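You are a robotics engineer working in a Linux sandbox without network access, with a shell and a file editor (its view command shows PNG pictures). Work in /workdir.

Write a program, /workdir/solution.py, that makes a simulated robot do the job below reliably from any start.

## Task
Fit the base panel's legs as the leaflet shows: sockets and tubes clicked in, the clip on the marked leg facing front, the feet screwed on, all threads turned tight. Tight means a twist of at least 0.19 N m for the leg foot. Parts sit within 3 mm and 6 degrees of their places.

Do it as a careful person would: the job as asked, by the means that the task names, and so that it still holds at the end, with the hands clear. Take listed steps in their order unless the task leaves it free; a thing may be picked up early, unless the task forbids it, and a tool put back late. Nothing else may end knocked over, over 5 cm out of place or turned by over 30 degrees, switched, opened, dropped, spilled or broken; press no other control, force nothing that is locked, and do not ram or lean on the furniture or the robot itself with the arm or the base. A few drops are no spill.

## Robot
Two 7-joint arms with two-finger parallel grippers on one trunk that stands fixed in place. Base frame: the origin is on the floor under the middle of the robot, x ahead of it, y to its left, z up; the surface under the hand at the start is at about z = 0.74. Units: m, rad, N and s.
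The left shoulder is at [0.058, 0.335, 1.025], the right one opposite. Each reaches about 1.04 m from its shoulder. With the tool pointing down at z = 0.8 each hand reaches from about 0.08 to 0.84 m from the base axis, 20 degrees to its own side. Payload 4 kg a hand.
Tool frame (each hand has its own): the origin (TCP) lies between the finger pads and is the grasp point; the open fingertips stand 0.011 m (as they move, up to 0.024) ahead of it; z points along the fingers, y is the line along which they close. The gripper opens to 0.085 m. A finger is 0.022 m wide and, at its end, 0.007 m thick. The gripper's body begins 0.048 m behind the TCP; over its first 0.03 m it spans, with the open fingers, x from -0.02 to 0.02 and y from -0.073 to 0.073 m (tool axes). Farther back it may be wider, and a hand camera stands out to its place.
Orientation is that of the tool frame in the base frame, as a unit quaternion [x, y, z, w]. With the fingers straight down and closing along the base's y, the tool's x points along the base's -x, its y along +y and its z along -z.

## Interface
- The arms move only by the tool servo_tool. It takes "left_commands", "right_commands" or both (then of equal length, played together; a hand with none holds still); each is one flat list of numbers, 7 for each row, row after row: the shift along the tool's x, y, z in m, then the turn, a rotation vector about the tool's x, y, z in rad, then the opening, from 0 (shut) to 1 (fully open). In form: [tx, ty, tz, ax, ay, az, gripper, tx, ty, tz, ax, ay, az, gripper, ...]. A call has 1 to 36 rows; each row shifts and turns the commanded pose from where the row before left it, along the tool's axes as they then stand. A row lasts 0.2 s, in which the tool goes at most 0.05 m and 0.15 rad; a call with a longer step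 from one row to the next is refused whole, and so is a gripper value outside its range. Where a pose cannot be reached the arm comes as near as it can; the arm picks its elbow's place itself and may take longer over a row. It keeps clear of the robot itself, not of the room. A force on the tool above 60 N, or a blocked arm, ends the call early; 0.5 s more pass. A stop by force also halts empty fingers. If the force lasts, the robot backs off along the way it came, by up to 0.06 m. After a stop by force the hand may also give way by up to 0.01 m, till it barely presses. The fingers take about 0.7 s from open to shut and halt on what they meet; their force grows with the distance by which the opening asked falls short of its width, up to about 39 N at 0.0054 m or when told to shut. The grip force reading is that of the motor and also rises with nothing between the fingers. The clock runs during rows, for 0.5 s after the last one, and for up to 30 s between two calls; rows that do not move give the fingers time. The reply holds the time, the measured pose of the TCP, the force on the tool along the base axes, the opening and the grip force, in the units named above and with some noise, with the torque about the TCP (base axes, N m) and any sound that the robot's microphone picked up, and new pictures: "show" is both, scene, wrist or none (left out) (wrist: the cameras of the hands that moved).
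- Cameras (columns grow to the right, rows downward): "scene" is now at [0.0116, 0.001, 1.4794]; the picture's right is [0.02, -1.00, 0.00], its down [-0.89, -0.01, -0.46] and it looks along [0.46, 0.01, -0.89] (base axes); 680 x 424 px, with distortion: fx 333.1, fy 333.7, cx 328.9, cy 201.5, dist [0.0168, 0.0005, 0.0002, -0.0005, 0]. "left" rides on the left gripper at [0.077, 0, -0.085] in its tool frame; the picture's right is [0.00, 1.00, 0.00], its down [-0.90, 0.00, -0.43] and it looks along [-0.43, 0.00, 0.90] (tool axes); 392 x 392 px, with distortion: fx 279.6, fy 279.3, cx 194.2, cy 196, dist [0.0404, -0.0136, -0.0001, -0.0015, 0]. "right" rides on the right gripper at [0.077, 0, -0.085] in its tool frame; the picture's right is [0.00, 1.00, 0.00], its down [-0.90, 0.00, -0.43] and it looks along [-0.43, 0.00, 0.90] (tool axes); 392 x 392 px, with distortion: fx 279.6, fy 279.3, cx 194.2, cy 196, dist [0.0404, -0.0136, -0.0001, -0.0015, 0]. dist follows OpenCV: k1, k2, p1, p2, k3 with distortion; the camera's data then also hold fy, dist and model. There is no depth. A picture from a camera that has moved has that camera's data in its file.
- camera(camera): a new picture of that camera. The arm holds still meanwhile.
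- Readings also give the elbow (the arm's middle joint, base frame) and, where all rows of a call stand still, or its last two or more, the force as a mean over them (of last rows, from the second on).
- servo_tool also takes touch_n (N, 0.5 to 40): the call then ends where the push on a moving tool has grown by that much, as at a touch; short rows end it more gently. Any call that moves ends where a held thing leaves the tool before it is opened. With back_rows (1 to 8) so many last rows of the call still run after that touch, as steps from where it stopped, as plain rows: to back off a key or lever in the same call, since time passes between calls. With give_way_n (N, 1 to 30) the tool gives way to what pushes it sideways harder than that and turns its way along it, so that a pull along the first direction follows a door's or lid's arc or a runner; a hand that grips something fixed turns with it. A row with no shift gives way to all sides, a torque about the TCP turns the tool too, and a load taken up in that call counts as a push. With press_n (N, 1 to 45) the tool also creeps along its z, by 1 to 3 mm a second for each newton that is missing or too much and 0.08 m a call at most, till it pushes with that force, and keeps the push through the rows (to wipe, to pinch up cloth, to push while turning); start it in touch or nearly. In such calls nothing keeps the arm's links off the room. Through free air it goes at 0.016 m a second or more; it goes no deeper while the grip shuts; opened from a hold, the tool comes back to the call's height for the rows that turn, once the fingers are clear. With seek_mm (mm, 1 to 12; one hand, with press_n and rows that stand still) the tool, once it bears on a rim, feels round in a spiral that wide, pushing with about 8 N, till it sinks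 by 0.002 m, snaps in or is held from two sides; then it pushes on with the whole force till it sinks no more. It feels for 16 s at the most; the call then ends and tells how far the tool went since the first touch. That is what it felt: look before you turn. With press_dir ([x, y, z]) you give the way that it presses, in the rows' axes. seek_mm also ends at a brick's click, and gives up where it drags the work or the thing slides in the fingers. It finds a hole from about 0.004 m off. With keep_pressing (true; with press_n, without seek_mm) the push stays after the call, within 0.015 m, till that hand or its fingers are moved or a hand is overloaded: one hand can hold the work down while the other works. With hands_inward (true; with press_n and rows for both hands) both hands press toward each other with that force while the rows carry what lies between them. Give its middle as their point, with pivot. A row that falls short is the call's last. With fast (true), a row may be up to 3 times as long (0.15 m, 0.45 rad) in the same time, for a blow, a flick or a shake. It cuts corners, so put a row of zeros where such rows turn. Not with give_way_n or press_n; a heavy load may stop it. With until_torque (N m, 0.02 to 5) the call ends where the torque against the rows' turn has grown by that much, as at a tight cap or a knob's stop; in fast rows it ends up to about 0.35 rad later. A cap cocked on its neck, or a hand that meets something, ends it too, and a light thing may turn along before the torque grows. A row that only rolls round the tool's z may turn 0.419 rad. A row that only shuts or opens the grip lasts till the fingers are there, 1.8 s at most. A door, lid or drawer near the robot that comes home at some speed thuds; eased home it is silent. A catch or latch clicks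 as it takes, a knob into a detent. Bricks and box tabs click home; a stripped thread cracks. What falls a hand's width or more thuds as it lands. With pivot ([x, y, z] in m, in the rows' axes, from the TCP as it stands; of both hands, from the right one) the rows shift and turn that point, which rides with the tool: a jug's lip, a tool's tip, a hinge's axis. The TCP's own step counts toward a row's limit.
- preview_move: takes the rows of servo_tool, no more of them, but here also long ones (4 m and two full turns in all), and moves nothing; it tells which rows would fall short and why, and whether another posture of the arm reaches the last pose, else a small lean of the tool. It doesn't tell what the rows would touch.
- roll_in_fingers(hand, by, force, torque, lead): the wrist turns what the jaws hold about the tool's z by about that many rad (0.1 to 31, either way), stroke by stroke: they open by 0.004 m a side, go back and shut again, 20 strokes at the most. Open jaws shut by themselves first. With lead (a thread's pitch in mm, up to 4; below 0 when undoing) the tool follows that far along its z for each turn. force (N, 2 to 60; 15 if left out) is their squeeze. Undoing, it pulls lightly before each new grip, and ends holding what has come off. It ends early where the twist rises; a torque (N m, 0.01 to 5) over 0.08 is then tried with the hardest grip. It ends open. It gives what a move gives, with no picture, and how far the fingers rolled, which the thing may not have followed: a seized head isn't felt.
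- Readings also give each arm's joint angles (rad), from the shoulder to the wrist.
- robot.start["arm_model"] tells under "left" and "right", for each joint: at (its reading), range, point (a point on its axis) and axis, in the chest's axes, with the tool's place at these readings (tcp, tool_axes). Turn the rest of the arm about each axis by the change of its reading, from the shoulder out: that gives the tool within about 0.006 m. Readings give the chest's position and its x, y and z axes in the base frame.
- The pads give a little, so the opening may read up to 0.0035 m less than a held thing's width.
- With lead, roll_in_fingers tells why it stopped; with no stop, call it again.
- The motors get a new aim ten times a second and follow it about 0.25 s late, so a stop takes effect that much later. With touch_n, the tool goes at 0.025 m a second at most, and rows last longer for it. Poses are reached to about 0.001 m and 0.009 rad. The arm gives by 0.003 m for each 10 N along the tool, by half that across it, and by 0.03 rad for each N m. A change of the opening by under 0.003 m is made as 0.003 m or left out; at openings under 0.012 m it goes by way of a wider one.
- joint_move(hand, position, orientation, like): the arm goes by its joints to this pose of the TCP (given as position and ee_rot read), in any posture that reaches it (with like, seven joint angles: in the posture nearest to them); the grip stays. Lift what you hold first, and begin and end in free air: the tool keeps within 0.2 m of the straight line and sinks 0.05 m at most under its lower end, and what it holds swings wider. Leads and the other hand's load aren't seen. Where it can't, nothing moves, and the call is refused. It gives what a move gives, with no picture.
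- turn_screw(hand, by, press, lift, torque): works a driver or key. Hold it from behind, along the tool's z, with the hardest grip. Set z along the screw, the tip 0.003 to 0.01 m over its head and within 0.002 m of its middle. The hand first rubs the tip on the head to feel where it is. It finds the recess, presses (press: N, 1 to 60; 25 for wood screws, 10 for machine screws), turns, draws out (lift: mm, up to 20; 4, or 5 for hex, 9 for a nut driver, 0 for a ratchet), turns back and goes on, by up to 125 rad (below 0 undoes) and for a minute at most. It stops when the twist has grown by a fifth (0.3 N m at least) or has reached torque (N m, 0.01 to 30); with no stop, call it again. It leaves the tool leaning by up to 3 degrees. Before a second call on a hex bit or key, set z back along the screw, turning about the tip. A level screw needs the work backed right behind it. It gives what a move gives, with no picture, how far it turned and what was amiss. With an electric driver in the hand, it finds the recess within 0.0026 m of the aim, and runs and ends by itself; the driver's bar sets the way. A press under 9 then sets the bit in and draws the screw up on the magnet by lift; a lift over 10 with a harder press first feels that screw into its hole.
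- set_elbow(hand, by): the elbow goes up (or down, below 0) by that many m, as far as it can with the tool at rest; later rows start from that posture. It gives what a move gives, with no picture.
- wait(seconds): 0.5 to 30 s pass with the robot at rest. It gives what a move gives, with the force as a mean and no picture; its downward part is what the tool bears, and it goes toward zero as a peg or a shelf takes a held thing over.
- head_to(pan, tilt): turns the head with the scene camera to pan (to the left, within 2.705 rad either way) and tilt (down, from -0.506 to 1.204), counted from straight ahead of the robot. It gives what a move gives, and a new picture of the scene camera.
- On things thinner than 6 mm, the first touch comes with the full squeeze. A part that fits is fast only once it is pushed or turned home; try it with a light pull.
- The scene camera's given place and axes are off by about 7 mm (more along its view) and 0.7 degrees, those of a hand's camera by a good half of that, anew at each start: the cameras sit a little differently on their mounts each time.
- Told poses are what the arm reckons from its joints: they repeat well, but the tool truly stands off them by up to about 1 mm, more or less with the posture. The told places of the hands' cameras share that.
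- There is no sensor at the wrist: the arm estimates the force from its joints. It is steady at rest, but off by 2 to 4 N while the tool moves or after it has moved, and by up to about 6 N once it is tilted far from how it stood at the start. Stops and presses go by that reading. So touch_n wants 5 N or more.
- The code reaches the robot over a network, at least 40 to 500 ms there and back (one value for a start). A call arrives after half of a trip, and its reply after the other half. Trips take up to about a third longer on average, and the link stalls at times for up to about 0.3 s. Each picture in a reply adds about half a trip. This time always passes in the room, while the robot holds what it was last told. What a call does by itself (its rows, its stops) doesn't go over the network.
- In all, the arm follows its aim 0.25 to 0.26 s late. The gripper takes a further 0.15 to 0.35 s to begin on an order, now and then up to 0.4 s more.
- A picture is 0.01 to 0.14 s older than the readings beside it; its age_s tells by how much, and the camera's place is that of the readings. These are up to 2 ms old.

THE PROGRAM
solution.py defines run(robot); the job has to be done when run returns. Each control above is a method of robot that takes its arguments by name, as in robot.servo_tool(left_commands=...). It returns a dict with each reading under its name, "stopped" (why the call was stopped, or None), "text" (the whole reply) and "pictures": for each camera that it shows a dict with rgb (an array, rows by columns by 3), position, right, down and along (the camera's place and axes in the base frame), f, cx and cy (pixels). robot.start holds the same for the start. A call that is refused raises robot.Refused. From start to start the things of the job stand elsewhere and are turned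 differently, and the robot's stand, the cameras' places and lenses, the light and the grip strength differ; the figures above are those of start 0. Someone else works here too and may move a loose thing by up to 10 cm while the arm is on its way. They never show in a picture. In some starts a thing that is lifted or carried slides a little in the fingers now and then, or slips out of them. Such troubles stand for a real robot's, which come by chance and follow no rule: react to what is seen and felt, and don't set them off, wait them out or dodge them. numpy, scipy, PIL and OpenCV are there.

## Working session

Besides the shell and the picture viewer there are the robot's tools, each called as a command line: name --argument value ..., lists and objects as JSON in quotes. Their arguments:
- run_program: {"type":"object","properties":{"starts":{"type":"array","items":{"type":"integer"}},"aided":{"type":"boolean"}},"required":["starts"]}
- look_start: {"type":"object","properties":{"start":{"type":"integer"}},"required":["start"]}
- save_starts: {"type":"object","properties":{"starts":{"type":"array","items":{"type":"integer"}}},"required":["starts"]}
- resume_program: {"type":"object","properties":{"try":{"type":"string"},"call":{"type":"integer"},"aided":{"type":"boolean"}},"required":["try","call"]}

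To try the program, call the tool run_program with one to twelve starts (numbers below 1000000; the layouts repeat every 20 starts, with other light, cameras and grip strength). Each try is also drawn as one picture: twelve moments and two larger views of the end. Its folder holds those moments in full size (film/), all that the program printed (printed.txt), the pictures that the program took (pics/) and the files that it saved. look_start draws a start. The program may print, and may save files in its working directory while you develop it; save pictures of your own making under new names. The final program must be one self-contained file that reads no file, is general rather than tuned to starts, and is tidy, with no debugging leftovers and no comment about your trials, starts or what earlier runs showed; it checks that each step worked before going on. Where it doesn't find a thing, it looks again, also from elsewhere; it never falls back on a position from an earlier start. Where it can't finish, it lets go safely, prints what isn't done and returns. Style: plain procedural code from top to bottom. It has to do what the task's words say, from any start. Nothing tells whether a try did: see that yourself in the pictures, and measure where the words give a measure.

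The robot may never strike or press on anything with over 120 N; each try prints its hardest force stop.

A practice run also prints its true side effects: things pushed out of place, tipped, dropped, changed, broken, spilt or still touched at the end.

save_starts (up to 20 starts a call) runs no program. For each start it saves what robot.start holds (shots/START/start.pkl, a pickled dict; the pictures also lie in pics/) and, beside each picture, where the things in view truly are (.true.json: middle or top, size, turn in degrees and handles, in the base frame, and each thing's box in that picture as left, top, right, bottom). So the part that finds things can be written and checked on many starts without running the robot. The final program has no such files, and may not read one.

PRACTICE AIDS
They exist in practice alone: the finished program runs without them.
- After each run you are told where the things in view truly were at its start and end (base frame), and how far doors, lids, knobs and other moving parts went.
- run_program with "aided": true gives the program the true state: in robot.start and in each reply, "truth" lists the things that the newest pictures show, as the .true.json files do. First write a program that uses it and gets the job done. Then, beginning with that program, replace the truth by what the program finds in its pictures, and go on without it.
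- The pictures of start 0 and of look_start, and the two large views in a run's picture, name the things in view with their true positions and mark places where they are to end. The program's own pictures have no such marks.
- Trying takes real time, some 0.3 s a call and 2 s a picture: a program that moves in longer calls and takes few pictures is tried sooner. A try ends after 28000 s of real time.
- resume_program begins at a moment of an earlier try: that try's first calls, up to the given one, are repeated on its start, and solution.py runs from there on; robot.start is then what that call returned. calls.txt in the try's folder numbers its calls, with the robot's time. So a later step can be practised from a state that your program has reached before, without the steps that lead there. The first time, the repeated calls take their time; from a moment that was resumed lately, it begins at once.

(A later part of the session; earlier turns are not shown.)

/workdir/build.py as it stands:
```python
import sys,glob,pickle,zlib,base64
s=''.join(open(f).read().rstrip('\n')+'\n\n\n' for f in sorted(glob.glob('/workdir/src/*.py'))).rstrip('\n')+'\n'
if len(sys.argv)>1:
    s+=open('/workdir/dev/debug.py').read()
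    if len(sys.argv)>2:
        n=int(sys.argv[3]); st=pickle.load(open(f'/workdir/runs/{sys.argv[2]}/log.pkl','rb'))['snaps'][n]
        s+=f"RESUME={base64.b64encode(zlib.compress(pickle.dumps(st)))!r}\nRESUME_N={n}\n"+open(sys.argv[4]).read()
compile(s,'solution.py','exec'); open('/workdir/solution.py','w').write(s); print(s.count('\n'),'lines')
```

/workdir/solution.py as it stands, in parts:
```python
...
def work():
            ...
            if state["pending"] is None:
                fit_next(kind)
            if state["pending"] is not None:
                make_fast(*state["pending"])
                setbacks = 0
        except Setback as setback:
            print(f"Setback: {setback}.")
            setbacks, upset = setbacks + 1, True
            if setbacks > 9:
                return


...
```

run_program --starts '[135,136,138,139,140,141,142,143,150,152,154,157]' --aided false

```text
start 135: the program ran to its end; ended at 1432 s after 568 calls; force stops 0; side effects: none; picture: runs/051_start135/film.png
truly, at the start (base frame, m): unit base panel middle [0.448, -0.008, 0.749], turned 0.0 degrees; leg clip middle [0.495, 0.372, 0.751], turned -106.0 degrees; leg socket middle [0.289, 0.292, 0.761], turned -81.0 degrees; leg tube middle [0.542, 0.198, 0.756], turned 1.0 degrees; leg foot middle [0.455, -0.523, 0.764], turned -34.0 degrees; leg socket middle [0.302, 0.208, 0.761], turned -81.0 degrees; leg tube middle [0.562, -0.222, 0.756], turned -147.0 degrees; leg foot middle [0.341, -0.383, 0.767], turned -70.0 degrees; leg socket middle [0.373, 0.305, 0.761], turned -81.0 degrees; leg tube middle [0.643, 0.197, 0.79], turned -67.0 degrees; leg foot middle [0.392, -0.274, 0.767], turned -70.0 degrees; leg socket middle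 [0.386, 0.221, 0.761], turned -81.0 degrees; leg tube middle [0.57, -0.45, 0.756], turned 151.0 degrees; leg foot middle [0.314, -0.494, 0.764], turned -173.0 degrees; foot board middle [0.366, -0.328, 0.752], turned -70.0 degrees; socket board middle [0.337, 0.257, 0.746], turned -81.0 degrees
truly, at the end (base frame, m): unit base panel middle [0.448, -0.008, 0.749], turned 0.0 degrees; leg clip middle [0.313, -0.107, 0.797], turned 3.0 degrees; leg socket middle [0.583, -0.099, 0.767], turned 180.0 degrees; leg tube middle [0.313, -0.097, 0.813], turned -97.0 degrees; leg foot middle [0.314, 0.083, 0.865], turned 8.0 degrees; leg socket middle [0.584, 0.081, 0.767], turned 0.0 degrees; leg tube middle [0.583, -0.099, 0.813], turned -150.0 degrees; leg foot middle [0.584, 0.081, 0.865], turned -15.0 degrees; leg socket middle [0.313, -0.097, 0.767], turned 180.0 degrees; leg tube middle [0.314, 0.083, 0.813], turned 143.0 degrees; leg foot middle [0.583, -0.099, 0.865], turned 29.0 degrees; leg socket middle [0.314, 0.083, 0.767], turned 180.0 degrees; leg tube middle [0.584, 0.081, 0.813], turned 81.0 degrees; leg foot middle [0.313, -0.097, 0.865], turned 53.0 degrees; foot board middle [0.366, -0.328, 0.752], turned -70.0 degrees
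Setback: no tube is in sight and in reach.
All sockets, tubes, the clip and the feet are fitted.

start 136: the program ran to its end; ended at 1745 s after 616 calls; force stops 0; side effects: none; picture: runs/051_start136/film.png
truly, at the start (base frame, m): unit base panel middle [0.422, -0.012, 0.749], turned -95.0 degrees; leg clip middle [0.575, 0.39, 0.751], turned 66.0 degrees; leg socket middle [0.335, 0.353, 0.761], turned -108.0 degrees; leg tube middle [0.525, 0.24, 0.79], turned -72.0 degrees; leg foot middle [0.281, -0.306, 0.767], turned -90.0 degrees; leg socket middle [0.309, 0.272, 0.761], turned -108.0 degrees; leg tube middle [0.612, -0.26, 0.79], turned -98.0 degrees; leg foot middle [0.282, -0.391, 0.767], turned -90.0 degrees; leg socket middle [0.416, 0.327, 0.761], turned -108.0 degrees; leg tube middle [0.563, 0.296, 0.79], turned -95.0 degrees; leg foot middle [0.633, -0.332, 0.764], turned 17.0 degrees; leg socket middle [0.39, 0.246, 0.761], turned -108.0 degrees; leg tube middle [0.522, -0.337, 0.756], turned -157.0 degrees; leg foot middle [0.532, -0.446, 0.764], turned 170.0 degrees; leaflet middle [0.773, 0.03, 0.873], turned -107.0 degrees; socket board middle [0.363, 0.3, 0.746], turned -108.0 degrees
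truly, at the end (base frame, m): unit base panel middle [0.422, -0.012, 0.749], turned -95.0 degrees; leg clip middle [0.336, 0.132, 0.797], turned -96.0 degrees; leg socket middle [0.32, -0.138, 0.767], turned -95.0 degrees; leg tube middle [0.5, -0.154, 0.813], turned -130.0 degrees; leg foot middle [0.32, -0.138, 0.865], turned 31.0 degrees; leg socket middle [0.345, 0.131, 0.767], turned -95.0 degrees; leg tube middle [0.345, 0.131, 0.813], turned 21.0 degrees; leg foot middle [0.5, -0.154, 0.865], turned 162.0 degrees; leg socket middle [0.5, -0.154, 0.767], turned -95.0 degrees; leg tube middle [0.524, 0.114, 0.813], turned -146.0 degrees; leg foot middle [0.524, 0.114, 0.865], turned -57.0 degrees; leg socket middle [0.524, 0.114, 0.767], turned -95.0 degrees; leg tube middle [0.32, -0.138, 0.813], turned 54.0 degrees; leg foot middle [0.345, 0.131, 0.865], turned 159.0 degrees; foot board middle [0.324, -0.348, 0.752], turned -90.0 degrees
Setback: the clip has slipped out of the fingers.
Setback: the foot has slipped out of the fingers.
Setback: no foot is in sight and in reach.
All sockets, tubes, the clip and the feet are fitted.

start 138: the program ran to its end; ended at 5466 s after 1846 calls; force stops 0; side effects: none; picture: runs/051_start138/film.png
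truly, at the start (base frame, m): unit base panel middle [0.458, -0.004, 0.749], turned -92.0 degrees; leg clip middle [0.567, 0.396, 0.751], turned -98.0 degrees; leg socket middle [0.359, 0.333, 0.761], turned -94.0 degrees; leg tube middle [0.539, 0.228, 0.79], turned -103.0 degrees; leg foot middle [0.324, -0.271, 0.767], turned -88.0 degrees; leg socket middle [0.353, 0.249, 0.761], turned -94.0 degrees; leg tube middle [0.572, -0.244, 0.756], turned 168.0 degrees; leg foot middle [0.348, -0.476, 0.764], turned 22.0 degrees; leg socket middle [0.444, 0.327, 0.761], turned -94.0 degrees; leg tube middle [0.562, 0.288, 0.79], turned -81.0 degrees; leg foot middle [0.731, -0.302, 0.764], turned -80.0 degrees; leg socket middle [0.438, 0.243, 0.761], turned -94.0 degrees; leg tube middle [0.566, -0.317, 0.756], turned 0.0 degrees; leg foot middle [0.572, -0.444, 0.764], turned -41.0 degrees; socket board middle [0.399, 0.288, 0.746], turned -94.0 degrees; foot board middle [0.368, -0.312, 0.752], turned -88.0 degrees
truly, at the end (base frame, m): unit base panel middle [0.458, -0.004, 0.749], turned -92.0 degrees; leg clip middle [0.567, 0.396, 0.751], turned -98.0 degrees; leg socket middle [0.363, -0.136, 0.767], turned -92.0 degrees; leg tube middle [0.363, -0.136, 0.813], turned 132.0 degrees; leg foot middle [0.324, -0.271, 0.767], turned -88.0 degrees; leg socket middle [0.553, 0.127, 0.767], turned -92.0 degrees; leg tube middle [0.682, 0.59, 0.757], turned 173.0 degrees; leg foot middle [0.348, -0.476, 0.764], turned 22.0 degrees; leg socket middle [0.374, 0.134, 0.767], turned 88.0 degrees; leg tube middle [0.553, 0.127, 0.813], turned 29.0 degrees; leg foot middle [0.731, -0.302, 0.764], turned -80.0 degrees; leg socket middle [0.543, -0.142, 0.767], turned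 -92.0 degrees; leg tube middle [0.374, 0.134, 0.813], turned 68.0 degrees; leg foot middle [0.572, -0.444, 0.764], turned -41.0 degrees
Setback: the socket has slipped out of the fingers.
Setback: the tube has slipped out of the fingers.
Setback: no tube is in sight and in reach.
Setback: no tube is in sight and in reach.
Setback: no tube is in sight and in reach.
Setback: no tube is in sight and in reach.
Setback: no tube is in sight and in reach.
Setback: no tube is in sight and in reach.
Setback: no tube is in sight and in reach.
Setback: no tube is in sight and in reach.
Setback: no tube is in sight and in reach.
Setback: no tube is in sight and in reach.
Not fitted: 1 x tube, 1 x clip, 4 x foot.

start 139: the program ran to its end; ended at 1370 s after 527 calls; force stops 0; side effects: none; picture: runs/051_start139/film.png
truly, at the start (base frame, m): unit base panel middle [0.402, 0.084, 0.749], turned -80.0 degrees; leg clip middle [0.576, 0.481, 0.751], turned -119.0 degrees; leg socket middle [0.294, 0.451, 0.761], turned -88.0 degrees; leg tube middle [0.551, 0.326, 0.79], turned -78.0 degrees; leg foot middle [0.303, -0.177, 0.767], turned -90.0 degrees; leg socket middle [0.297, 0.366, 0.761], turned -88.0 degrees; leg tube middle [0.482, -0.163, 0.79], turned -81.0 degrees; leg foot middle [0.424, -0.364, 0.764], turned -35.0 degrees; leg socket middle [0.379, 0.454, 0.761], turned -88.0 degrees; leg tube middle [0.459, 0.395, 0.79], turned -125.0 degrees; leg foot middle [0.292, -0.398, 0.764], turned 155.0 degrees; leg socket middle [0.382, 0.369, 0.761], turned -88.0 degrees; leg tube middle [0.479, -0.254, 0.756], turned 130.0 degrees; leg foot middle [0.579, -0.28, 0.764], turned -118.0 degrees; leaflet middle [0.712, 0.015, 0.873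], turned -94.0 degrees; foot board middle [0.345, -0.22, 0.752], turned -90.0 degrees
truly, at the end (base frame, m): unit base panel middle [0.402, 0.085, 0.749], turned -80.0 degrees; leg clip middle [0.281, 0.201, 0.797], turned -80.0 degrees; leg socket middle [0.336, -0.063, 0.767], turned -80.0 degrees; leg tube middle [0.514, -0.033, 0.813], turned -138.0 degrees; leg foot middle [0.468, 0.233, 0.865], turned 42.0 degrees; leg socket middle [0.291, 0.203, 0.767], turned 100.0 degrees; leg tube middle [0.291, 0.203, 0.813], turned -145.0 degrees; leg foot middle [0.336, -0.063, 0.865], turned 94.0 degrees; leg socket middle [0.514, -0.033, 0.767], turned 100.0 degrees; leg tube middle [0.468, 0.233, 0.813], turned -110.0 degrees; leg foot middle [0.514, -0.033, 0.865], turned -73.0 degrees; leg socket middle [0.468, 0.233, 0.767], turned 100.0 degrees; leg tube middle [0.336, -0.063, 0.813], turned -72.0 degrees; leg foot middle [0.291, 0.203, 0.865], turned 0.0 degrees; socket board middle [0.338, 0.41, 0.746], turned -88.0 degrees
Setback: the clip is not home.
All sockets, tubes, the clip and the feet are fitted.

start 140: the program ran to its end; ended at 1569 s after 613 calls; force stops 0; side effects: none; picture: runs/051_start140/film.png
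truly, at the start (base frame, m): unit base panel middle [0.384, 0.072, 0.749], turned -86.0 degrees; leg clip middle [0.534, 0.505, 0.751], turned -115.0 degrees; leg socket middle [0.301, 0.47, 0.761], turned -115.0 degrees; leg tube middle [0.549, 0.351, 0.79], turned -97.0 degrees; leg foot middle [0.302, -0.178, 0.767], turned -90.0 degrees; leg socket middle [0.266, 0.393, 0.761], turned -115.0 degrees; leg tube middle [0.49, -0.204, 0.756], turned -145.0 degrees; leg foot middle [0.37, -0.377, 0.764], turned -56.0 degrees; leg socket middle [0.379, 0.434, 0.761], turned -115.0 degrees; leg tube middle [0.503, 0.415, 0.756], turned 176.0 degrees; leg foot middle [0.245, -0.331, 0.764], turned -104.0 degrees; leg socket middle [0.343, 0.357, 0.761], turned -115.0 degrees; leg tube middle [0.485, -0.347, 0.756], turned 102.0 degrees; leg foot middle [0.387, -0.263, 0.767], turned -90.0 degrees; leaflet middle [0.68, 0.058, 0.873], turned -96.0 degrees; socket board middle [0.322, 0.413, 0.746], turned -115.0 degrees
truly, at the end (base frame, m): unit base panel middle [0.384, 0.072, 0.749], turned -86.0 degrees; leg clip middle [0.276, 0.2, 0.797], turned -87.0 degrees; leg socket middle [0.464, 0.213, 0.767], turned -86.0 degrees; leg tube middle [0.484, -0.056, 0.813], turned 93.0 degrees; leg foot middle [0.464, 0.213, 0.865], turned 109.0 degrees; leg socket middle [0.285, 0.201, 0.767], turned 94.0 degrees; leg tube middle [0.304, -0.069, 0.813], turned 58.0 degrees; leg foot middle [0.484, -0.056, 0.865], turned 123.0 degrees; leg socket middle [0.484, -0.056, 0.767], turned 94.0 degrees; leg tube middle [0.285, 0.201, 0.813], turned 58.0 degrees; leg foot middle [0.304, -0.069, 0.865], turned -138.0 degrees; leg socket middle [0.304, -0.069, 0.767], turned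 -86.0 degrees; leg tube middle [0.464, 0.213, 0.813], turned -36.0 degrees; leg foot middle [0.285, 0.201, 0.865], turned 35.0 degrees; socket board middle [0.322, 0.413, 0.746], turned -115.0 degrees
Setback: the hand has fallen short of its goal.
All sockets, tubes, the clip and the feet are fitted.

start 141: the program ran to its end; ended at 1609 s after 567 calls; force stops 0; side effects: none; picture: runs/051_start141/film.png
truly, at the start (base frame, m): unit base panel middle [0.464, 0.072, 0.749], turned -86.0 degrees; leg clip middle [0.515, 0.351, 0.751], turned 90.0 degrees; leg socket middle [0.323, 0.438, 0.761], turned -81.0 degrees; leg tube middle [0.617, 0.309, 0.79], turned -117.0 degrees; leg foot middle [0.278, -0.216, 0.759], turned 88.0 degrees; leg socket middle [0.336, 0.354, 0.761], turned -81.0 degrees; leg tube middle [0.561, -0.216, 0.79], turned -100.0 degrees; leg foot middle [0.679, -0.276, 0.764], turned -77.0 degrees; leg socket middle [0.407, 0.451, 0.761], turned -81.0 degrees; leg tube middle [0.638, 0.378, 0.756], turned -15.0 degrees; leg foot middle [0.457, -0.355, 0.764], turned -31.0 degrees; leg socket middle [0.42, 0.367, 0.761], turned -81.0 degrees; leg tube middle [0.605, -0.302, 0.756], turned 31.0 degrees; leg foot middle [0.306, -0.375, 0.764], turned 12.0 degrees; foot board middle [0.395, -0.22, 0.752], turned -90.0 degrees; socket board middle [0.371, 0.403, 0.746], turned -81.0 degrees
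truly, at the end (base frame, m): unit base panel middle [0.465, 0.072, 0.749], turned -86.0 degrees; leg clip middle [0.357, 0.2, 0.797], turned -86.0 degrees; leg socket middle [0.385, -0.069, 0.767], turned -86.0 degrees; leg tube middle [0.546, 0.212, 0.813], turned 2.0 degrees; leg foot middle [0.546, 0.212, 0.865], turned 148.0 degrees; leg socket middle [0.367, 0.2, 0.767], turned -86.0 degrees; leg tube middle [0.385, -0.069, 0.813], turned 18.0 degrees; leg foot middle [0.385, -0.069, 0.865], turned -161.0 degrees; leg socket middle [0.546, 0.212, 0.767], turned -86.0 degrees; leg tube middle [0.564, -0.057, 0.813], turned 115.0 degrees; leg foot middle [0.564, -0.057, 0.865], turned 89.0 degrees; leg socket middle [0.564, -0.057, 0.767], turned -86.0 degrees; leg tube middle [0.367, 0.2, 0.813], turned 147.0 degrees; leg foot middle [0.367, 0.2, 0.865], turned 63.0 degrees; socket board middle [0.371, 0.403, 0.746], turned -81.0 degrees
Setback: no clip is in sight and in reach.
All sockets, tubes, the clip and the feet are fitted.

start 142: the program ran to its end; ended at 1361 s after 546 calls; force stops 0; side effects: none; picture: runs/051_start142/film.png
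truly, at the start (base frame, m): unit base panel middle [0.426, 0.036, 0.749], turned -93.0 degrees; leg clip middle [0.555, 0.45, 0.751], turned -58.0 degrees; leg socket middle [0.273, 0.371, 0.761], turned -73.0 degrees; leg tube middle [0.576, 0.292, 0.79], turned -81.0 degrees; leg foot middle [0.263, -0.222, 0.767], turned -91.0 degrees; leg socket middle [0.298, 0.29, 0.761], turned -73.0 degrees; leg tube middle [0.502, -0.251, 0.79], turned -78.0 degrees; leg foot middle [0.299, -0.428, 0.764], turned -88.0 degrees; leg socket middle [0.354, 0.396, 0.761], turned -73.0 degrees; leg tube middle [0.46, 0.33, 0.756], turned 89.0 degrees; leg foot middle [0.348, -0.223, 0.767], turned -91.0 degrees; leg socket middle [0.379, 0.315, 0.761], turned -73.0 degrees; leg tube middle [0.618, -0.259, 0.756], turned -10.0 degrees; leg foot middle [0.496, -0.38, 0.764], turned -85.0 degrees; leaflet middle [0.715, 0.052, 0.873], turned -88.0 degrees; foot board middle [0.305, -0.265, 0.752], turned -91.0 degrees
truly, at the end (base frame, m): unit base panel middle [0.426, 0.036, 0.749], turned -93.0 degrees; leg clip middle [0.334, 0.176, 0.797], turned -91.0 degrees; leg socket middle [0.344, 0.176, 0.767], turned 86.0 degrees; leg tube middle [0.524, 0.166, 0.813], turned 42.0 degrees; leg foot middle [0.524, 0.166, 0.865], turned 137.0 degrees; leg socket middle [0.524, 0.166, 0.767], turned 87.0 degrees; leg tube middle [0.509, -0.104, 0.813], turned -125.0 degrees; leg foot middle [0.344, 0.176, 0.865], turned 29.0 degrees; leg socket middle [0.329, -0.094, 0.767], turned -93.0 degrees; leg tube middle [0.329, -0.094, 0.813], turned -92.0 degrees; leg foot middle [0.329, -0.094, 0.865], turned 109.0 degrees; leg socket middle [0.509, -0.104, 0.767], turned -93.0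 degrees; leg tube middle [0.344, 0.176, 0.813], turned 57.0 degrees; leg foot middle [0.509, -0.104, 0.865], turned -176.0 degrees; socket board middle [0.326, 0.343, 0.746], turned -73.0 degrees
Setback: no tube is in sight and in reach.
Setback: no foot is in sight and in reach.
All sockets, tubes, the clip and the feet are fitted.

start 143: the program ran to its end; ended at 1558 s after 603 calls; force stops 0; side effects: none; picture: runs/051_start143/film.png
truly, at the start (base frame, m): unit base panel middle [0.365, -0.087, 0.749], turned -87.0 degrees; leg clip middle [0.582, 0.33, 0.751], turned -89.0 degrees; leg socket middle [0.279, 0.264, 0.761], turned -71.0 degrees; leg tube middle [0.484, 0.177, 0.79], turned -75.0 degrees; leg foot middle [0.388, -0.548, 0.764], turned 145.0 degrees; leg socket middle [0.307, 0.184, 0.761], turned -71.0 degrees; leg tube middle [0.59, -0.256, 0.79], turned -123.0 degrees; leg foot middle [0.486, -0.439, 0.764], turned 80.0 degrees; leg socket middle [0.359, 0.292, 0.761], turned -71.0 degrees; leg tube middle [0.488, 0.247, 0.79], turned -82.0 degrees; leg foot middle [0.388, -0.327, 0.767], turned -90.0 degrees; leg socket middle [0.387, 0.211, 0.761], turned -71.0 degrees; leg tube middle [0.558, -0.337, 0.756], turned -2.0 degrees; leg foot middle [0.388, -0.412, 0.767], turned -90.0 degrees; leaflet middle [0.709, 0.025, 0.873], turned -105.0 degrees; foot board middle [0.345, -0.37, 0.752], turned -90.0 degrees
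truly, at the end (base frame, m): unit base panel middle [0.366, -0.087, 0.749], turned -87.0 degrees; leg clip middle [0.26, 0.043, 0.797], turned -86.0 degrees; leg socket middle [0.462, -0.218, 0.767], turned 93.0 degrees; leg tube middle [0.45, 0.052, 0.813], turned -152.0 degrees; leg foot middle [0.45, 0.052, 0.865], turned 85.0 degrees; leg socket middle [0.282, -0.226, 0.767], turned -87.0 degrees; leg tube middle [0.462, -0.218, 0.813], turned 161.0 degrees; leg foot middle [0.462, -0.218, 0.865], turned -87.0 degrees; leg socket middle [0.27, 0.044, 0.767], turned 93.0 degrees; leg tube middle [0.27, 0.044, 0.813], turned -158.0 degrees; leg foot middle [0.27, 0.044, 0.865], turned 8.0 degrees; leg socket middle [0.45, 0.052, 0.767], turned 93.0 degrees; leg tube middle [0.282, -0.226, 0.813], turned 81.0 degrees; leg foot middle [0.282, -0.226, 0.865], turned 24.0 degrees; foot board middle [0.345, -0.37, 0.752], turned -90.0 degrees
Setback: the fingers have missed the foot.
Setback: the foot is not on its leg.
All sockets, tubes, the clip and the feet are fitted.

start 150: the program ran to its end; ended at 1824 s after 646 calls; force stops 0; side effects: none; picture: runs/051_start150/film.png
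truly, at the start (base frame, m): unit base panel middle [0.387, 0.016, 0.749], turned -91.0 degrees; leg clip middle [0.486, 0.456, 0.751], turned -66.0 degrees; leg socket middle [0.274, 0.379, 0.761], turned -90.0 degrees; leg tube middle [0.494, 0.267, 0.756], turned 106.0 degrees; leg foot middle [0.464, -0.283, 0.759], turned -58.0 degrees; leg socket middle [0.274, 0.294, 0.761], turned -90.0 degrees; leg tube middle [0.49, -0.214, 0.757], turned 122.0 degrees; leg foot middle [0.246, -0.3, 0.764], turned 13.0 degrees; leg socket middle [0.359, 0.38, 0.761], turned -90.0 degrees; leg tube middle [0.512, 0.361, 0.756], turned 167.0 degrees; leg foot middle [0.248, -0.394, 0.764], turned 175.0 degrees; leg socket middle [0.359, 0.295, 0.761], turned -90.0 degrees; leg tube middle [0.593, -0.384, 0.756], turned 111.0 degrees; leg foot middle [0.502, -0.391, 0.764], turned 155.0 degrees; socket board middle [0.316, 0.337, 0.746], turned -90.0 degrees; foot board middle [0.345, -0.27, 0.752], turned -90.0 degrees
truly, at the end (base frame, m): unit base panel middle [0.388, 0.016, 0.749], turned -92.0 degrees; leg clip middle [0.292, 0.153, 0.797], turned -91.0 degrees; leg socket middle [0.302, 0.154, 0.767], turned 88.0 degrees; leg tube middle [0.475, -0.121, 0.813], turned -136.0 degrees; leg foot middle [0.475, -0.121, 0.865], turned 73.0 degrees; leg socket middle [0.295, -0.116, 0.767], turned -92.0 degrees; leg tube middle [0.295, -0.116, 0.813], turned -108.0 degrees; leg foot middle [0.295, -0.116, 0.865], turned -74.0 degrees; leg socket middle [0.475, -0.121, 0.767], turned -92.0 degrees; leg tube middle [0.302, 0.154, 0.813], turned 44.0 degrees; leg foot middle [0.302, 0.154, 0.865], turned -165.0 degrees; leg socket middle [0.482, 0.149, 0.767], turned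 88.0 degrees; leg tube middle [0.482, 0.149, 0.813], turned 67.0 degrees; leg foot middle [0.482, 0.149, 0.865], turned 135.0 degrees; socket board middle [0.316, 0.337, 0.746], turned -90.0 degrees
Setback: no tube is in sight and in reach.
Setback: the clip is not home.
All sockets, tubes, the clip and the feet are fitted.

start 152: the program ran to its end; ended at 1787 s after 604 calls; force stops 0; side effects: none; picture: runs/051_start152/film.png
truly, at the start (base frame, m): unit base panel middle [0.349, 0.085, 0.749], turned -91.0 degrees; leg clip middle [0.461, 0.506, 0.751], turned -108.0 degrees; leg socket middle [0.28, 0.406, 0.761], turned -89.0 degrees; leg tube middle [0.494, 0.324, 0.756], turned -12.0 degrees; leg foot middle [0.612, -0.205, 0.764], turned -48.0 degrees; leg socket middle [0.282, 0.321, 0.761], turned -89.0 degrees; leg tube middle [0.47, -0.216, 0.756], turned 100.0 degrees; leg foot middle [0.292, -0.368, 0.764], turned 144.0 degrees; leg socket middle [0.365, 0.407, 0.761], turned -89.0 degrees; leg tube middle [0.482, 0.413, 0.756], turned -147.0 degrees; leg foot middle [0.392, -0.386, 0.764], turned 159.0 degrees; leg socket middle [0.367, 0.322, 0.761], turned -89.0 degrees; leg tube middle [0.531, -0.355, 0.756], turned 145.0 degrees; leg foot middle [0.372, -0.248, 0.767], turned -90.0 degrees; foot board middle [0.33, -0.205, 0.752], turned -90.0 degrees; socket board middle [0.324, 0.364, 0.746], turned -89.0 degrees
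truly, at the end (base frame, m): unit base panel middle [0.349, 0.084, 0.749], turned -91.0 degrees; leg clip middle [0.253, 0.221, 0.797], turned -91.0 degrees; leg socket middle [0.256, -0.049, 0.767], turned 89.0 degrees; leg tube middle [0.263, 0.221, 0.813], turned 35.0 degrees; leg foot middle [0.256, -0.049, 0.865], turned -145.0 degrees; leg socket middle [0.263, 0.221, 0.767], turned -92.0 degrees; leg tube middle [0.256, -0.049, 0.813], turned -49.0 degrees; leg foot middle [0.436, -0.053, 0.865], turned -92.0 degrees; leg socket middle [0.436, -0.053, 0.767], turned -91.0 degrees; leg tube middle [0.443, 0.217, 0.813], turned 73.0 degrees; leg foot middle [0.263, 0.221, 0.865], turned -77.0 degrees; leg socket middle [0.443, 0.217, 0.767], turned 89.0 degrees; leg tube middle [0.436, -0.053, 0.813], turned 38.0 degrees; leg foot middle [0.443, 0.217, 0.865], turned 29.0 degrees; socket board middle [0.324, 0.364, 0.746], turned -89.0 degrees
Setback: no tube is in sight and in reach.
Setback: no clip is in sight and in reach.
All sockets, tubes, the clip and the feet are fitted.

start 154: the program ran to its end; ended at 1838 s after 656 calls; force stops 0; side effects: none; picture: runs/051_start154/film.png
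truly, at the start (base frame, m): unit base panel middle [0.406, -0.08, 0.749], turned -93.0 degrees; leg clip middle [0.606, 0.335, 0.751], turned 42.0 degrees; leg socket middle [0.337, 0.32, 0.761], turned -103.0 degrees; leg tube middle [0.642, 0.163, 0.756], turned -95.0 degrees; leg foot middle [0.305, -0.361, 0.767], turned -82.0 degrees; leg socket middle [0.317, 0.238, 0.761], turned -103.0 degrees; leg tube middle [0.566, -0.308, 0.79], turned -99.0 degrees; leg foot middle [0.297, -0.519, 0.759], turned -144.0 degrees; leg socket middle [0.419, 0.301, 0.761], turned -103.0 degrees; leg tube middle [0.585, 0.202, 0.79], turned -80.0 degrees; leg foot middle [0.513, -0.386, 0.764], turned -111.0 degrees; leg socket middle [0.4, 0.218, 0.761], turned -103.0 degrees; leg tube middle [0.499, -0.308, 0.79], turned -104.0 degrees; leg foot middle [0.52, -0.529, 0.764], turned 158.0 degrees; leaflet middle [0.726, -0.194, 0.873], turned -93.0 degrees; foot board middle [0.353, -0.397, 0.752], turned -82.0 degrees
truly, at the end (base frame, m): unit base panel middle [0.389, -0.089, 0.749], turned -100.0 degrees; leg clip middle [0.315, 0.059, 0.797], turned -84.0 degrees; leg socket middle [0.324, 0.06, 0.767], turned -101.0 degrees; leg tube middle [0.502, 0.028, 0.813], turned 19.0 degrees; leg foot middle [0.276, -0.206, 0.865], turned 27.0 degrees; leg socket middle [0.453, -0.238, 0.767], turned -100.0 degrees; leg tube middle [0.453, -0.238, 0.813], turned 124.0 degrees; leg foot middle [0.324, 0.06, 0.865], turned -97.0 degrees; leg socket middle [0.276, -0.206, 0.767], turned -101.0 degrees; leg tube middle [0.324, 0.06, 0.813], turned 122.0 degrees; leg foot middle [0.502, 0.028, 0.865], turned -2.0 degrees; leg socket middle [0.502, 0.028, 0.767], turned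 -100.0 degrees; leg tube middle [0.276, -0.206, 0.813], turned -21.0 degrees; leg foot middle [0.453, -0.238, 0.865], turned 51.0 degrees; foot board middle [0.353, -0.397, 0.752], turned -82.0 degrees
Setback: the tube is not where it was.
Setback: the clip is not home.
Setback: the hand has fallen short of its goal.
Setback: the hand has fallen short of its goal.
Setback: the hand has fallen short of its goal.
Setback: the hand has fallen short of its goal.
Setback: the hand has fallen short of its goal.
Setback: the hand has fallen short of its goal.
Setback: the hand has fallen short of its goal.
Setback: the hand has fallen short of its goal.
Setback: the hand has fallen short of its goal.
Not fitted: 1 x clip.

start 157: the program ran to its end; ended at 1421 s after 533 calls; force stops 0; side effects: none; picture: runs/051_start157/film.png
truly, at the start (base frame, m): unit base panel middle [0.492, 0.037, 0.749], turned -90.0 degrees; leg clip middle [0.596, 0.395, 0.751], turned -53.0 degrees; leg socket middle [0.31, 0.392, 0.761], turned -93.0 degrees; leg tube middle [0.628, 0.292, 0.79], turned -71.0 degrees; leg foot middle [0.336, -0.22, 0.767], turned -92.0 degrees; leg socket middle [0.305, 0.307, 0.761], turned -93.0 degrees; leg tube middle [0.529, -0.198, 0.756], turned 149.0 degrees; leg foot middle [0.369, -0.43, 0.764], turned 106.0 degrees; leg socket middle [0.395, 0.387, 0.761], turned -93.0 degrees; leg tube middle [0.568, 0.304, 0.79], turned -68.0 degrees; leg foot middle [0.702, -0.277, 0.764], turned 148.0 degrees; leg socket middle [0.39, 0.302, 0.761], turned -93.0 degrees; leg tube middle [0.531, -0.254, 0.756], turned 133.0 degrees; leg foot middle [0.526, -0.359, 0.764], turned 60.0 degrees; foot board middle [0.377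, -0.264, 0.752], turned -92.0 degrees; socket board middle [0.35, 0.347, 0.746], turned -93.0 degrees
truly, at the end (base frame, m): unit base panel middle [0.492, 0.036, 0.749], turned -90.0 degrees; leg clip middle [0.393, 0.171, 0.797], turned -91.0 degrees; leg socket middle [0.402, 0.171, 0.767], turned -90.0 degrees; leg tube middle [0.402, 0.171, 0.813], turned 121.0 degrees; leg foot middle [0.582, 0.171, 0.865], turned -144.0 degrees; leg socket middle [0.402, -0.099, 0.767], turned -90.0 degrees; leg tube middle [0.582, 0.171, 0.813], turned 70.0 degrees; leg foot middle [0.402, -0.099, 0.865], turned 30.0 degrees; leg socket middle [0.582, -0.099, 0.767], turned -90.0 degrees; leg tube middle [0.582, -0.099, 0.813], turned -113.0 degrees; leg foot middle [0.402, 0.171, 0.865], turned -90.0 degrees; leg socket middle [0.582, 0.171, 0.767], turned -90.0 degrees; leg tube middle [0.402, -0.099, 0.813], turned -158.0 degrees; leg foot middle [0.582, -0.099, 0.865], turned -7.0 degrees; socket board middle [0.35, 0.347, 0.746], turned -93.0 degrees
Setback: no foot is in sight and in reach.
All sockets, tubes, the clip and the feet are fitted.
```

View /workdir/runs/051_start138/film.png

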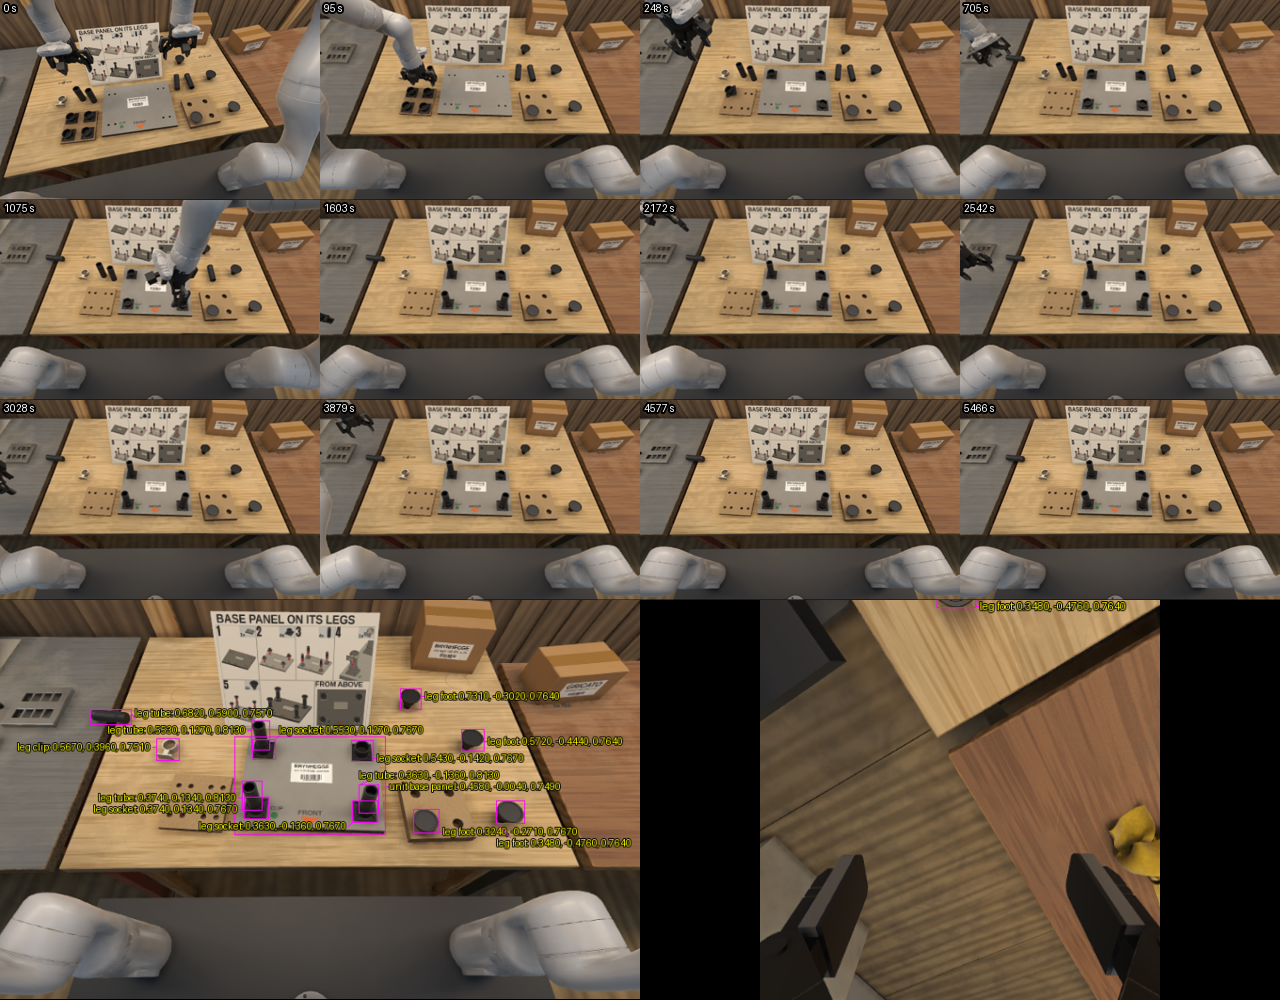

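```bash
cd /workdir; tail -42 runs/051_start154/calls.txt | cut -c1-250 | head -24; cat src/e_find.py
```

```text
615 1718.2 s servo_tool
616 1724.3 s joint_move
617 1724.6 s camera
618 1728.0 s joint_move
619 1732.8 s servo_tool
620 1734.6 s servo_tool
621 1736.0 s servo_tool
622 1737.2 s servo_tool
623 1741.0 s servo_tool
624 1747.1 s joint_move
625 1747.4 s camera
626 1750.8 s joint_move
627 1755.6 s servo_tool
628 1757.1 s servo_tool
629 1758.5 s servo_tool
630 1759.7 s servo_tool
631 1763.4 s servo_tool
632 1769.4 s joint_move
633 1769.7 s camera
634 1773.2 s joint_move
635 1777.9 s servo_tool
636 1779.7 s servo_tool
637 1781.2 s servo_tool
638 1782.3 s servo_tool
# ---------------------------------------------------------------- boards, leaflet and carton

def box_solid(box):
    return block(*np.outer(box["half"], (-1, 1)))


def panel_box():
    return dict(pose=state["panel"] @ shift(z=-PANEL_THICKNESS / 2), half=np.r_[PANEL_HALF, PANEL_THICKNESS / 2])


def find_leaflet(view):
    """The leaflet's front face as a thick slab, or None."""
    def rim(margin):
        side = [[0, y * (0.21 + margin), z] for y in (-1, 1) for z in np.linspace(0.02, 0.2, 7)]
        return np.array(side + [[0, y, -margin] for y in np.linspace(-0.19, 0.19, 13)])

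    lean = shift(x=LEAFLET_FACE[0, 0]) @ pitch(np.arctan2(-LEAFLET_FACE[0, 0], LEAFLET_FACE[2, 2]))
    pale = view["pale"] * ~silhouette(view, [box_solid(panel_box())], panel_box()["pose"], 2)
    places = block(np.arange(0.5, 1.0, 0.012), np.arange(-0.45, 0.45, 0.012), (state["table"],))
    best = (0.35, None)
    for angle in np.radians(np.arange(-40, 41, 4)):
        inner, outer = (sample(pale, project(view, places[:, None] + apply(spin(angle) @ lean, rim(margin))))
                        for margin in (-0.01, 0.015))
        score = (inner - outer).mean(axis=1)
        if score.max() > best[0]:
            best = (score.max(), shift(*places[score.argmax()]) @ spin(angle))
    if best[1] is None:
        return None
    pose = fit_pose([view], [("white", [LEAFLET_FACE])], best[1], [0.01, 0.01, 0, 0, 0, 0.05], (6, 4, 2))[0]
    return dict(pose=pose @ lean @ shift(0.06, 0, 0.141), half=np.array([0.06, 0.21, 0.141]))


def find_table(view):
    """The wooden top that the panel lies on, as a box, and the cartons that stand on it."""
    cell = 0.005
    top = top_view(clear_of_furniture(view), state["table"], cell, ("red", "green", "blue"))
    places = unproject(top, np.dstack(np.indices(top["size"])[::-1]), state["table"])
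    warm = (top["blue"] < 0.78 * top["red"]) & (top["red"] > 0.35) & ~top["hidden"]

    def areas(mask, size):
        thick = cv2.morphologyEx(mask.astype(np.uint8), cv2.MORPH_OPEN, np.ones((size, size)))
        count, labels = cv2.connectedComponents(thick)
        return [places[labels == label] for label in range(1, count)]

    def bounds(low, high):
        return dict(pose=shift(*(low + high) / 2), half=(high - low) / 2)

    wood = np.vstack([patch for patch in areas(warm & (top["green"] > 0.81 * top["red"]) & (top["red"] > 0.6), 4)
                      if norm(patch - state["panel"][:3, 3], axis=1).min() < 0.25])
    table = bounds(wood.min(axis=0) - 0.1 * UP, wood.max(axis=0))
    on_table = (np.abs(places - table["pose"][:3, 3]) < table["half"] - 0.02)[..., :2].all(axis=-1)
    cardboard = warm & (top["green"] < 0.79 * top["red"]) & on_table & (places[..., 0] > 0.65)
    cartons = [bounds(patch.min(axis=0) - (0.005, 0.03, 0), patch.max(axis=0) + (0.1, 0.03, 0.2))
               for patch in areas(cardboard, 6) if len(patch) * cell ** 2 > 0.003]
    return table, cartons


def find_boards(view):
    """The square boards that the sockets and feet come on, each known by its four holes or the parts in them."""
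    cell, height = 0.002, state["table"] + 0.025
    top = top_view(masked(clear_of_furniture(view), parts_mask(view, known_parts(), 2)), height, cell, ("red",))
    hollow = (top["red"] < 0.68 * cv2.medianBlur(np.uint8(np.clip(top["red"], 0, 2) * 100), 25) / 100) & ~top["hidden"]
    hollows = [(middle, area * cell ** 2) for middle, area in blobs(hollow)]
    holes = [unproject(top, middle, height) for middle, area in hollows if 1.2e-4 < area < 7e-4]
    small = [unproject(top, middle, height - 0.013) for middle, area in hollows if 2e-5 < area <= 1.2e-4]
    upright = {kind: [middle_of(part) for part in loose_parts(kind) if tilt(part["pose"]) < 0.1] for kind in COUNT}
    sockets = upright["socket"] + [(a + b) / 2 for a, b in itertools.combinations(small, 2)
                                   if abs(norm(b - a) - 2 * PEG_X) < 0.005]
    spots = np.array(sockets + upright["foot"] + holes).reshape(-1, 3) * (1, 1, 0)
    options, boards = [], []
    for a, b in itertools.permutations(spots, 2):
        if abs(norm(b - a) - BOARD_PITCH) < 0.007 and covers(state["top"], a) and not covers(panel_box(), a):
            pose = shift(*(a + b) / 2) @ spin(np.arctan2(b[1] - a[1], b[0] - a[0])) @ shift(y=BOARD_PITCH / 2)
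            gaps = norm(apply(pose, BOARD_HOLES)[:, None] - spots, axis=-1).min(axis=1)
            options.append((ramp(gaps, 0.015, 0).sum(), pose))
    for score, pose in sorted(options, key=lambda option: -option[0]):
        if score > 2.2 and all(norm((pose - board["pose"])[:2, 3]) > 2 * BOARD_HALF - 0.01 for board in boards):
            board = dict(pose=pose, half=np.array([BOARD_HALF, BOARD_HALF, 0.0125]))
            if sum(covers(board, spot) for spot in sockets) > 1:
                board["half"][2] = 0.006
            boards.append(dict(board, pose=shift(z=state["table"] + board["half"][2]) @ pose))
    return boards + [old for old in state["boards"] if not any(covers(board, old["pose"][:3, 3]) for board in boards)]


def covers(box, point):
    return (np.abs(apply(inv(box["pose"]), [point])[0, :2]) < box["half"][:2]).all()


# ---------------------------------------------------------------- loose parts

CELL = 0.003
# How far a part may shift and turn in a fit, if it rests on a level top and if it may lean on something.
RESTING = (0.005, 0.005, 0.001, 0.005, 0.005, 0.15)
LEANING = (0.01, 0.01, 0.01, 0.3, 0.3, 0.3)


def middle_of(part):
    return apply(part["pose"], [MIDDLE[part["kind"]]])[0]


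def spacing(part, other):
    return norm(middle_of(part) - middle_of(other))


def loose_parts(kind):
    return [part for part in state["loose"] if part["kind"] == kind]


def seat(kind, leg):
    """Where this kind of part sits on this leg when it is home."""
    return state["panel"] @ shift(*LEGS[leg] + SEAT_HEIGHT[kind] * UP)


def fitted_parts():
    return [dict(kind=kind, leg=leg, pose=seat(kind, leg) @ offset) for (kind, leg), offset in state["fitted"].items()]


def known_parts():
    return state["loose"] + fitted_parts()


def parts_mask(view, parts, margin):
    mask = np.zeros(view["size"], bool)
    for part in parts:
        mask |= silhouette(view, SOLIDS[part["kind"]], part["pose"])
    return widen(mask, margin)


def supports(point):
    """The heights on which a part at this place may rest; a board's holes go nearly down to the table."""
    if covers(panel_box(), point):
        return [state["panel"][2, 3]]
    tops = [state["table"] + 2 * board["half"][2] for board in state["boards"] if covers(board, point)]
    return [state["table"] + 0.0025 * bool(tops)] + tops


def settle(kind, rot, point, support):
    """A part turned like this, with its middle over the point and its lowest corner on the support."""
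    pose = frame(rot, point - rot @ MIDDLE[kind])
    return shift(z=support - apply(pose, np.vstack(SOLIDS[kind]))[:, 2].min()) @ pose


def clear_of(view, boxes):
    for box in boxes:
        view = masked(view, silhouette(view, [box_solid(box)], box["pose"], 2))
    return view


def clear_of_furniture(view):
    return clear_of(view, state["furniture"])


def patches(top, layer, thickness):
    """The pixels in the middles of those patches in a layer of a top view that are thick enough to be a part."""
    depth = cv2.distanceTransform(((top[layer] > 0.5) & ~top["hidden"]).astype(np.uint8), cv2.DIST_L2, 5) * CELL
    depth[widen(depth > 0.045, round(0.045 / CELL))] = 0
    middles = []
    while depth.max() > thickness / 2:
        middles.append(cv2.minMaxLoc(depth)[3])
        cv2.circle(depth, middles[-1], round(0.03 / CELL), 0, -1)
    return middles


def black_guesses(top, pixel, kinds):
    """The resting parts whose silhouettes best match the dark patch at this pixel of a top view."""
    half, slack = 28, 12
    patch = dict(top, size=(2 * half + 1,) * 2, lens=top["lens"].copy())
    patch["lens"][:2, 2] -= np.array(pixel) - half
    seed = unproject(top, pixel, state["table"] + 0.025)
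    rests, masks = [], []
    for kind, (level, support) in itertools.product(kinds, enumerate(supports(seed))):
        for roll, lean, headings, odds in RESTS[kind]:
            for rot in Rotation.from_euler("xyz", [(roll, lean, h) for h in headings], degrees=True).as_matrix():
                height = middle_of(dict(kind=kind, pose=settle(kind, rot, seed, support)))[2]
                pose = settle(kind, rot, unproject(top, pixel, height), support)
                inside = silhouette(patch, SOLIDS[kind], pose)
                rests.append((kind, (roll, lean, level), pose, height, odds - 0.1 * level))
                masks.append([inside / inside.sum(), (widen(inside, 2) & ~inside) / (widen(inside, 2) & ~inside).sum()])
    masks = np.array(masks, np.float32).reshape(2 * len(rests), -1)
    total, seen = (sliding_window_view(np.pad(image, half + slack)[pixel[1]:, pixel[0]:], patch["size"])
                   [:2 * slack + 1, :2 * slack + 1].reshape(-1, masks.shape[1]).astype(np.float32) @ masks.T
                   for image in (top["dark"] * ~top["hidden"], ~top["hidden"]))
    means = (total + 0.4 * (1 - seen) ** 2) / (seen + (1 - seen) ** 2)
    scores = (means[:, 0::2] - means[:, 1::2]) * [rest[-1] for rest in rests]
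    guesses = {}
    for number in np.argsort(-scores.max(axis=0)):
        kind, rest, pose, height, odds = rests[number]
        if scores[:, number].max() > max(0.4, scores.max() - 0.25) and len(guesses) < 5:
            offset = np.array(np.unravel_index(scores[:, number].argmax(), (2 * slack + 1,) * 2))[::-1] - slack
            moved = shift(*unproject(top, pixel + offset, height) - unproject(top, pixel, height)) @ pose
            guesses.setdefault((kind, rest), dict(kind=kind, pose=moved, odds=odds))
    return list(guesses.values())


def clip_guesses(view, each=3):
    """Places where a bright ring with a neck and a plate shows; so many each for the table, panel and boards."""
    cell, guesses = 0.0015, []
    for box in [None, panel_box()] + state["boards"]:
        support = box["pose"][2, 3] + box["half"][2] if box else state["table"]
        top = top_view(masked(view, parts_mask(view, known_parts(), 0)), support + 0.019, cell, ("white",))
        image = np.where(top["hidden"], 0.6, np.maximum(top["white"], 0.5)).astype(np.float32)
        on_box = silhouette(top, [box_solid(box or panel_box())], (box or panel_box())["pose"])
        where = (~top["hidden"] & (on_box if box else ~on_box)).astype(np.uint8)
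        patch = dict(name=None, size=(65, 65), told=frame(np.diag([1.0, -1.0, -1.0]), (0, 0, 10)),
                     lens=np.array([[10 / cell, 0, 32], [0, 10 / cell, 32], [0, 0, 1]]))
        options = []
        for turned in spin(np.radians(np.arange(0, 360, 15))):
            whole, bore = (silhouette(patch, solids, turned) for _, solids in faces_of("clip"))
            bright, near = whole & ~bore, widen(whole, 4)
            kernel = bright / bright.sum() - (near & ~bright) / (near & ~bright).sum()
            _, score, _, best = cv2.minMaxLoc(cv2.filter2D(image, -1, kernel.astype(np.float32)), where)
            options.append((score, shift(*unproject(top, np.array(best), support + 0.019) - 0.019 * UP) @ turned))
        options.sort(key=lambda option: -option[0])
        guesses += [dict(kind="clip", pose=pose, odds=1) for score, pose in options[:each] if score > 0.06]
    return guesses


def carved_starts(kind, views, point):
    """Poses of every attitude about the middle of the black or pale thing that these views show near the point."""
    across = np.arange(-0.06, 0.061, 0.005)
    grid = block(point[0] + across, point[1] + across, state["table"] + across + 0.065)
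    if kind == "clip":
        views = [clear_of(view, [panel_box()]) for view in views]
    pixels = [project(view, grid) for view in views]
    seen = np.array([~is_hidden(view, where) for view, where in zip(views, pixels)])
    shows = np.array([sample(view[TINT[kind]], where) > 0.5 for view, where in zip(views, pixels)])
    bulk = grid[(shows | ~seen).all(axis=0) & (seen.sum(axis=0) >= max(len(views) - 1, 2))]
    rots = Rotation.create_group("I").as_matrix() @ turn((0.2, 0.3, 0))
    return list(frame(rots, np.median(bulk, axis=0) - rots @ MIDDLE[kind])) if len(bulk) > 60 else []


def clip_starts(views, point):
    """Level and leaning poses about the clips that these views suggest near the point."""
    guesses = [guess for view in views for guess in clip_guesses(view, 1) if norm(middle_of(guess) - point) < 0.05]
    steps = [np.zeros(6)] + [np.r_[0, 0, 0.01, lean] for lean in disc(0.4, 0)[::8]]
    return [nudge(guess["pose"], step, middle_of(guess)) for guess in guesses for step in steps]


def turned_over(part):
    """The pose of a tube or clip that lies in the same place the other way round."""
    return part["pose"] @ shift(z={"tube": 0.1, "clip": 0.018}[part["kind"]]) @ pitch(np.pi)


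def leaning_guesses(kind, views, point):
    """Parts that fit what these views show near the point, however they lie."""
    starts = carved_starts(kind, views, point) + (clip_starts(views, point) if kind == "clip" else [])
    fits = [fit_pose(views, faces_of(kind, start), start, LEANING, (24, 16, 10, 6), centre=MIDDLE[kind])
            for start in starts]
    guesses = [dict(kind=kind, pose=pose, odds=1) for pose, _, _ in sorted(fits, key=lambda fit: -fit[2])[:10]]
    return guesses + [dict(guess, pose=turned_over(guess)) for guess in guesses if kind == "clip"]


def sees(view, part):
    points = apply(part["pose"], np.vstack(SOLIDS[part["kind"]]))
    nearest = apply(inv(camera_pose(view)), points)[:, 2].min()
    return nearest > 0.05 and is_hidden(view, project(view, points)).mean() < 0.4


def refit(part, views, others, spread=RESTING):
    """The part with its pose fitted to those views that see it, and how well it fits there; None if none does."""
    kind = part["kind"]
    views = [masked(view, parts_mask(view, others, 1)) for view in views if sees(view, part)]
    views = [view for view in views if sees(view, part)] or views
    if not views:
        return None
    pose, share, count = fit_pose(views, faces_of(kind, part["pose"]), part["pose"], spread, (8, 5, 3, 2, 1.5),
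                                  centre=MIDDLE[kind])
    if kind != "clip":
        glare = 0.8 if kind == "foot" else 0.5  # flat black faces shine grey against the light
        inside = np.concatenate([(view["dark"] + glare * view["pale"])[~widen(~silhouette(view, SOLIDS[kind], pose), 2)
                                                                        & ~view["hidden"]] for view in views])
        share *= ramp(inside.sum() / max(len(inside), 1), 0.45, 0.85)
    known = part.get("known", False) or part.get("views", 0) > 1
    return dict(part, pose=pose, merit=share * ramp(count, 5, 25), edges=count, views=len(views), known=known)


def open_legs(kind):
    legs = [state["marked"]] if kind == "clip" else range(len(LEGS))
    return [leg for leg in legs if (kind, leg) not in state["fitted"]]


def unfitted(kind):
    return len(open_legs(kind))


def adopt(guesses, views):
    """Adds the guess that fits the views best to the loose parts, if it fits well and its place is free."""
    guesses = [guess for guess in (refit(guess, views, known_parts()) for guess in guesses)
               if guess is not None and guess["merit"] > 0.5 and covers(state["top"], middle_of(guess))
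               and all(norm((middle_of(guess) - middle_of(part))[:2]) > 0.028 for part in known_parts())]
    if guesses:
        state["loose"].append(max(guesses, key=lambda guess: guess["merit"] * guess["odds"] + 0.15 * guess["known"]))


def update_parts(views):
    """Brings the list of loose parts up to date: parts that these views contradict leave it, new ones join it."""
    views = [clear_of_furniture(view) for view in views]
    for part in state["loose"]:
        part.update(refit(part, views, [other for other in known_parts() if other is not part]) or {"views": 0})
    doubtful = [part for part in state["loose"] if part["views"] and part["merit"] < 0.8]
    state["loose"] = [part for part in state["loose"] if not (part["views"] and part["merit"] < 0.8)]
    kinds = [kind for kind in COUNT if kind != "clip" and unfitted(kind)]
    for view in views:
        top = top_view(view, state["table"] + 0.025, CELL, ("dark",))
        for pixel in patches(masked(top, parts_mask(top, known_parts(), 1)), "dark", 0.022):
            taken = parts_mask(top, known_parts(), 1)
            if kinds and not taken[pixel[::-1]] and covers(state["top"], unproject(top, pixel, state["table"] + 0.025)):
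                near = [part for part in doubtful if parts_mask(top, [part], 0)[pixel[::-1]]]
                adopt(near + black_guesses(masked(top, taken), pixel, kinds), views)
        if unfitted("clip") and not any(part["merit"] > 0.7 for part in loose_parts("clip")):
            adopt([part for part in doubtful if part["kind"] == "clip"] + clip_guesses(view), views)
    for part in doubtful:
        adopt([part], views)
    ranked = sorted(state["loose"], key=lambda part: -part["merit"] * part["odds"] - 0.1 * min(part["views"], 2))
    state["loose"] = [part for kind in COUNT for part in [p for p in ranked if p["kind"] == kind][:unfitted(kind)]]
```

```bash
cd /workdir && python build.py d && sed -i 's/if setbacks > 9:/if setbacks > 3:/' solution.py && grep -n "setbacks > " solution.py
```

```text
2145 lines
2017:            if setbacks > 3:
```

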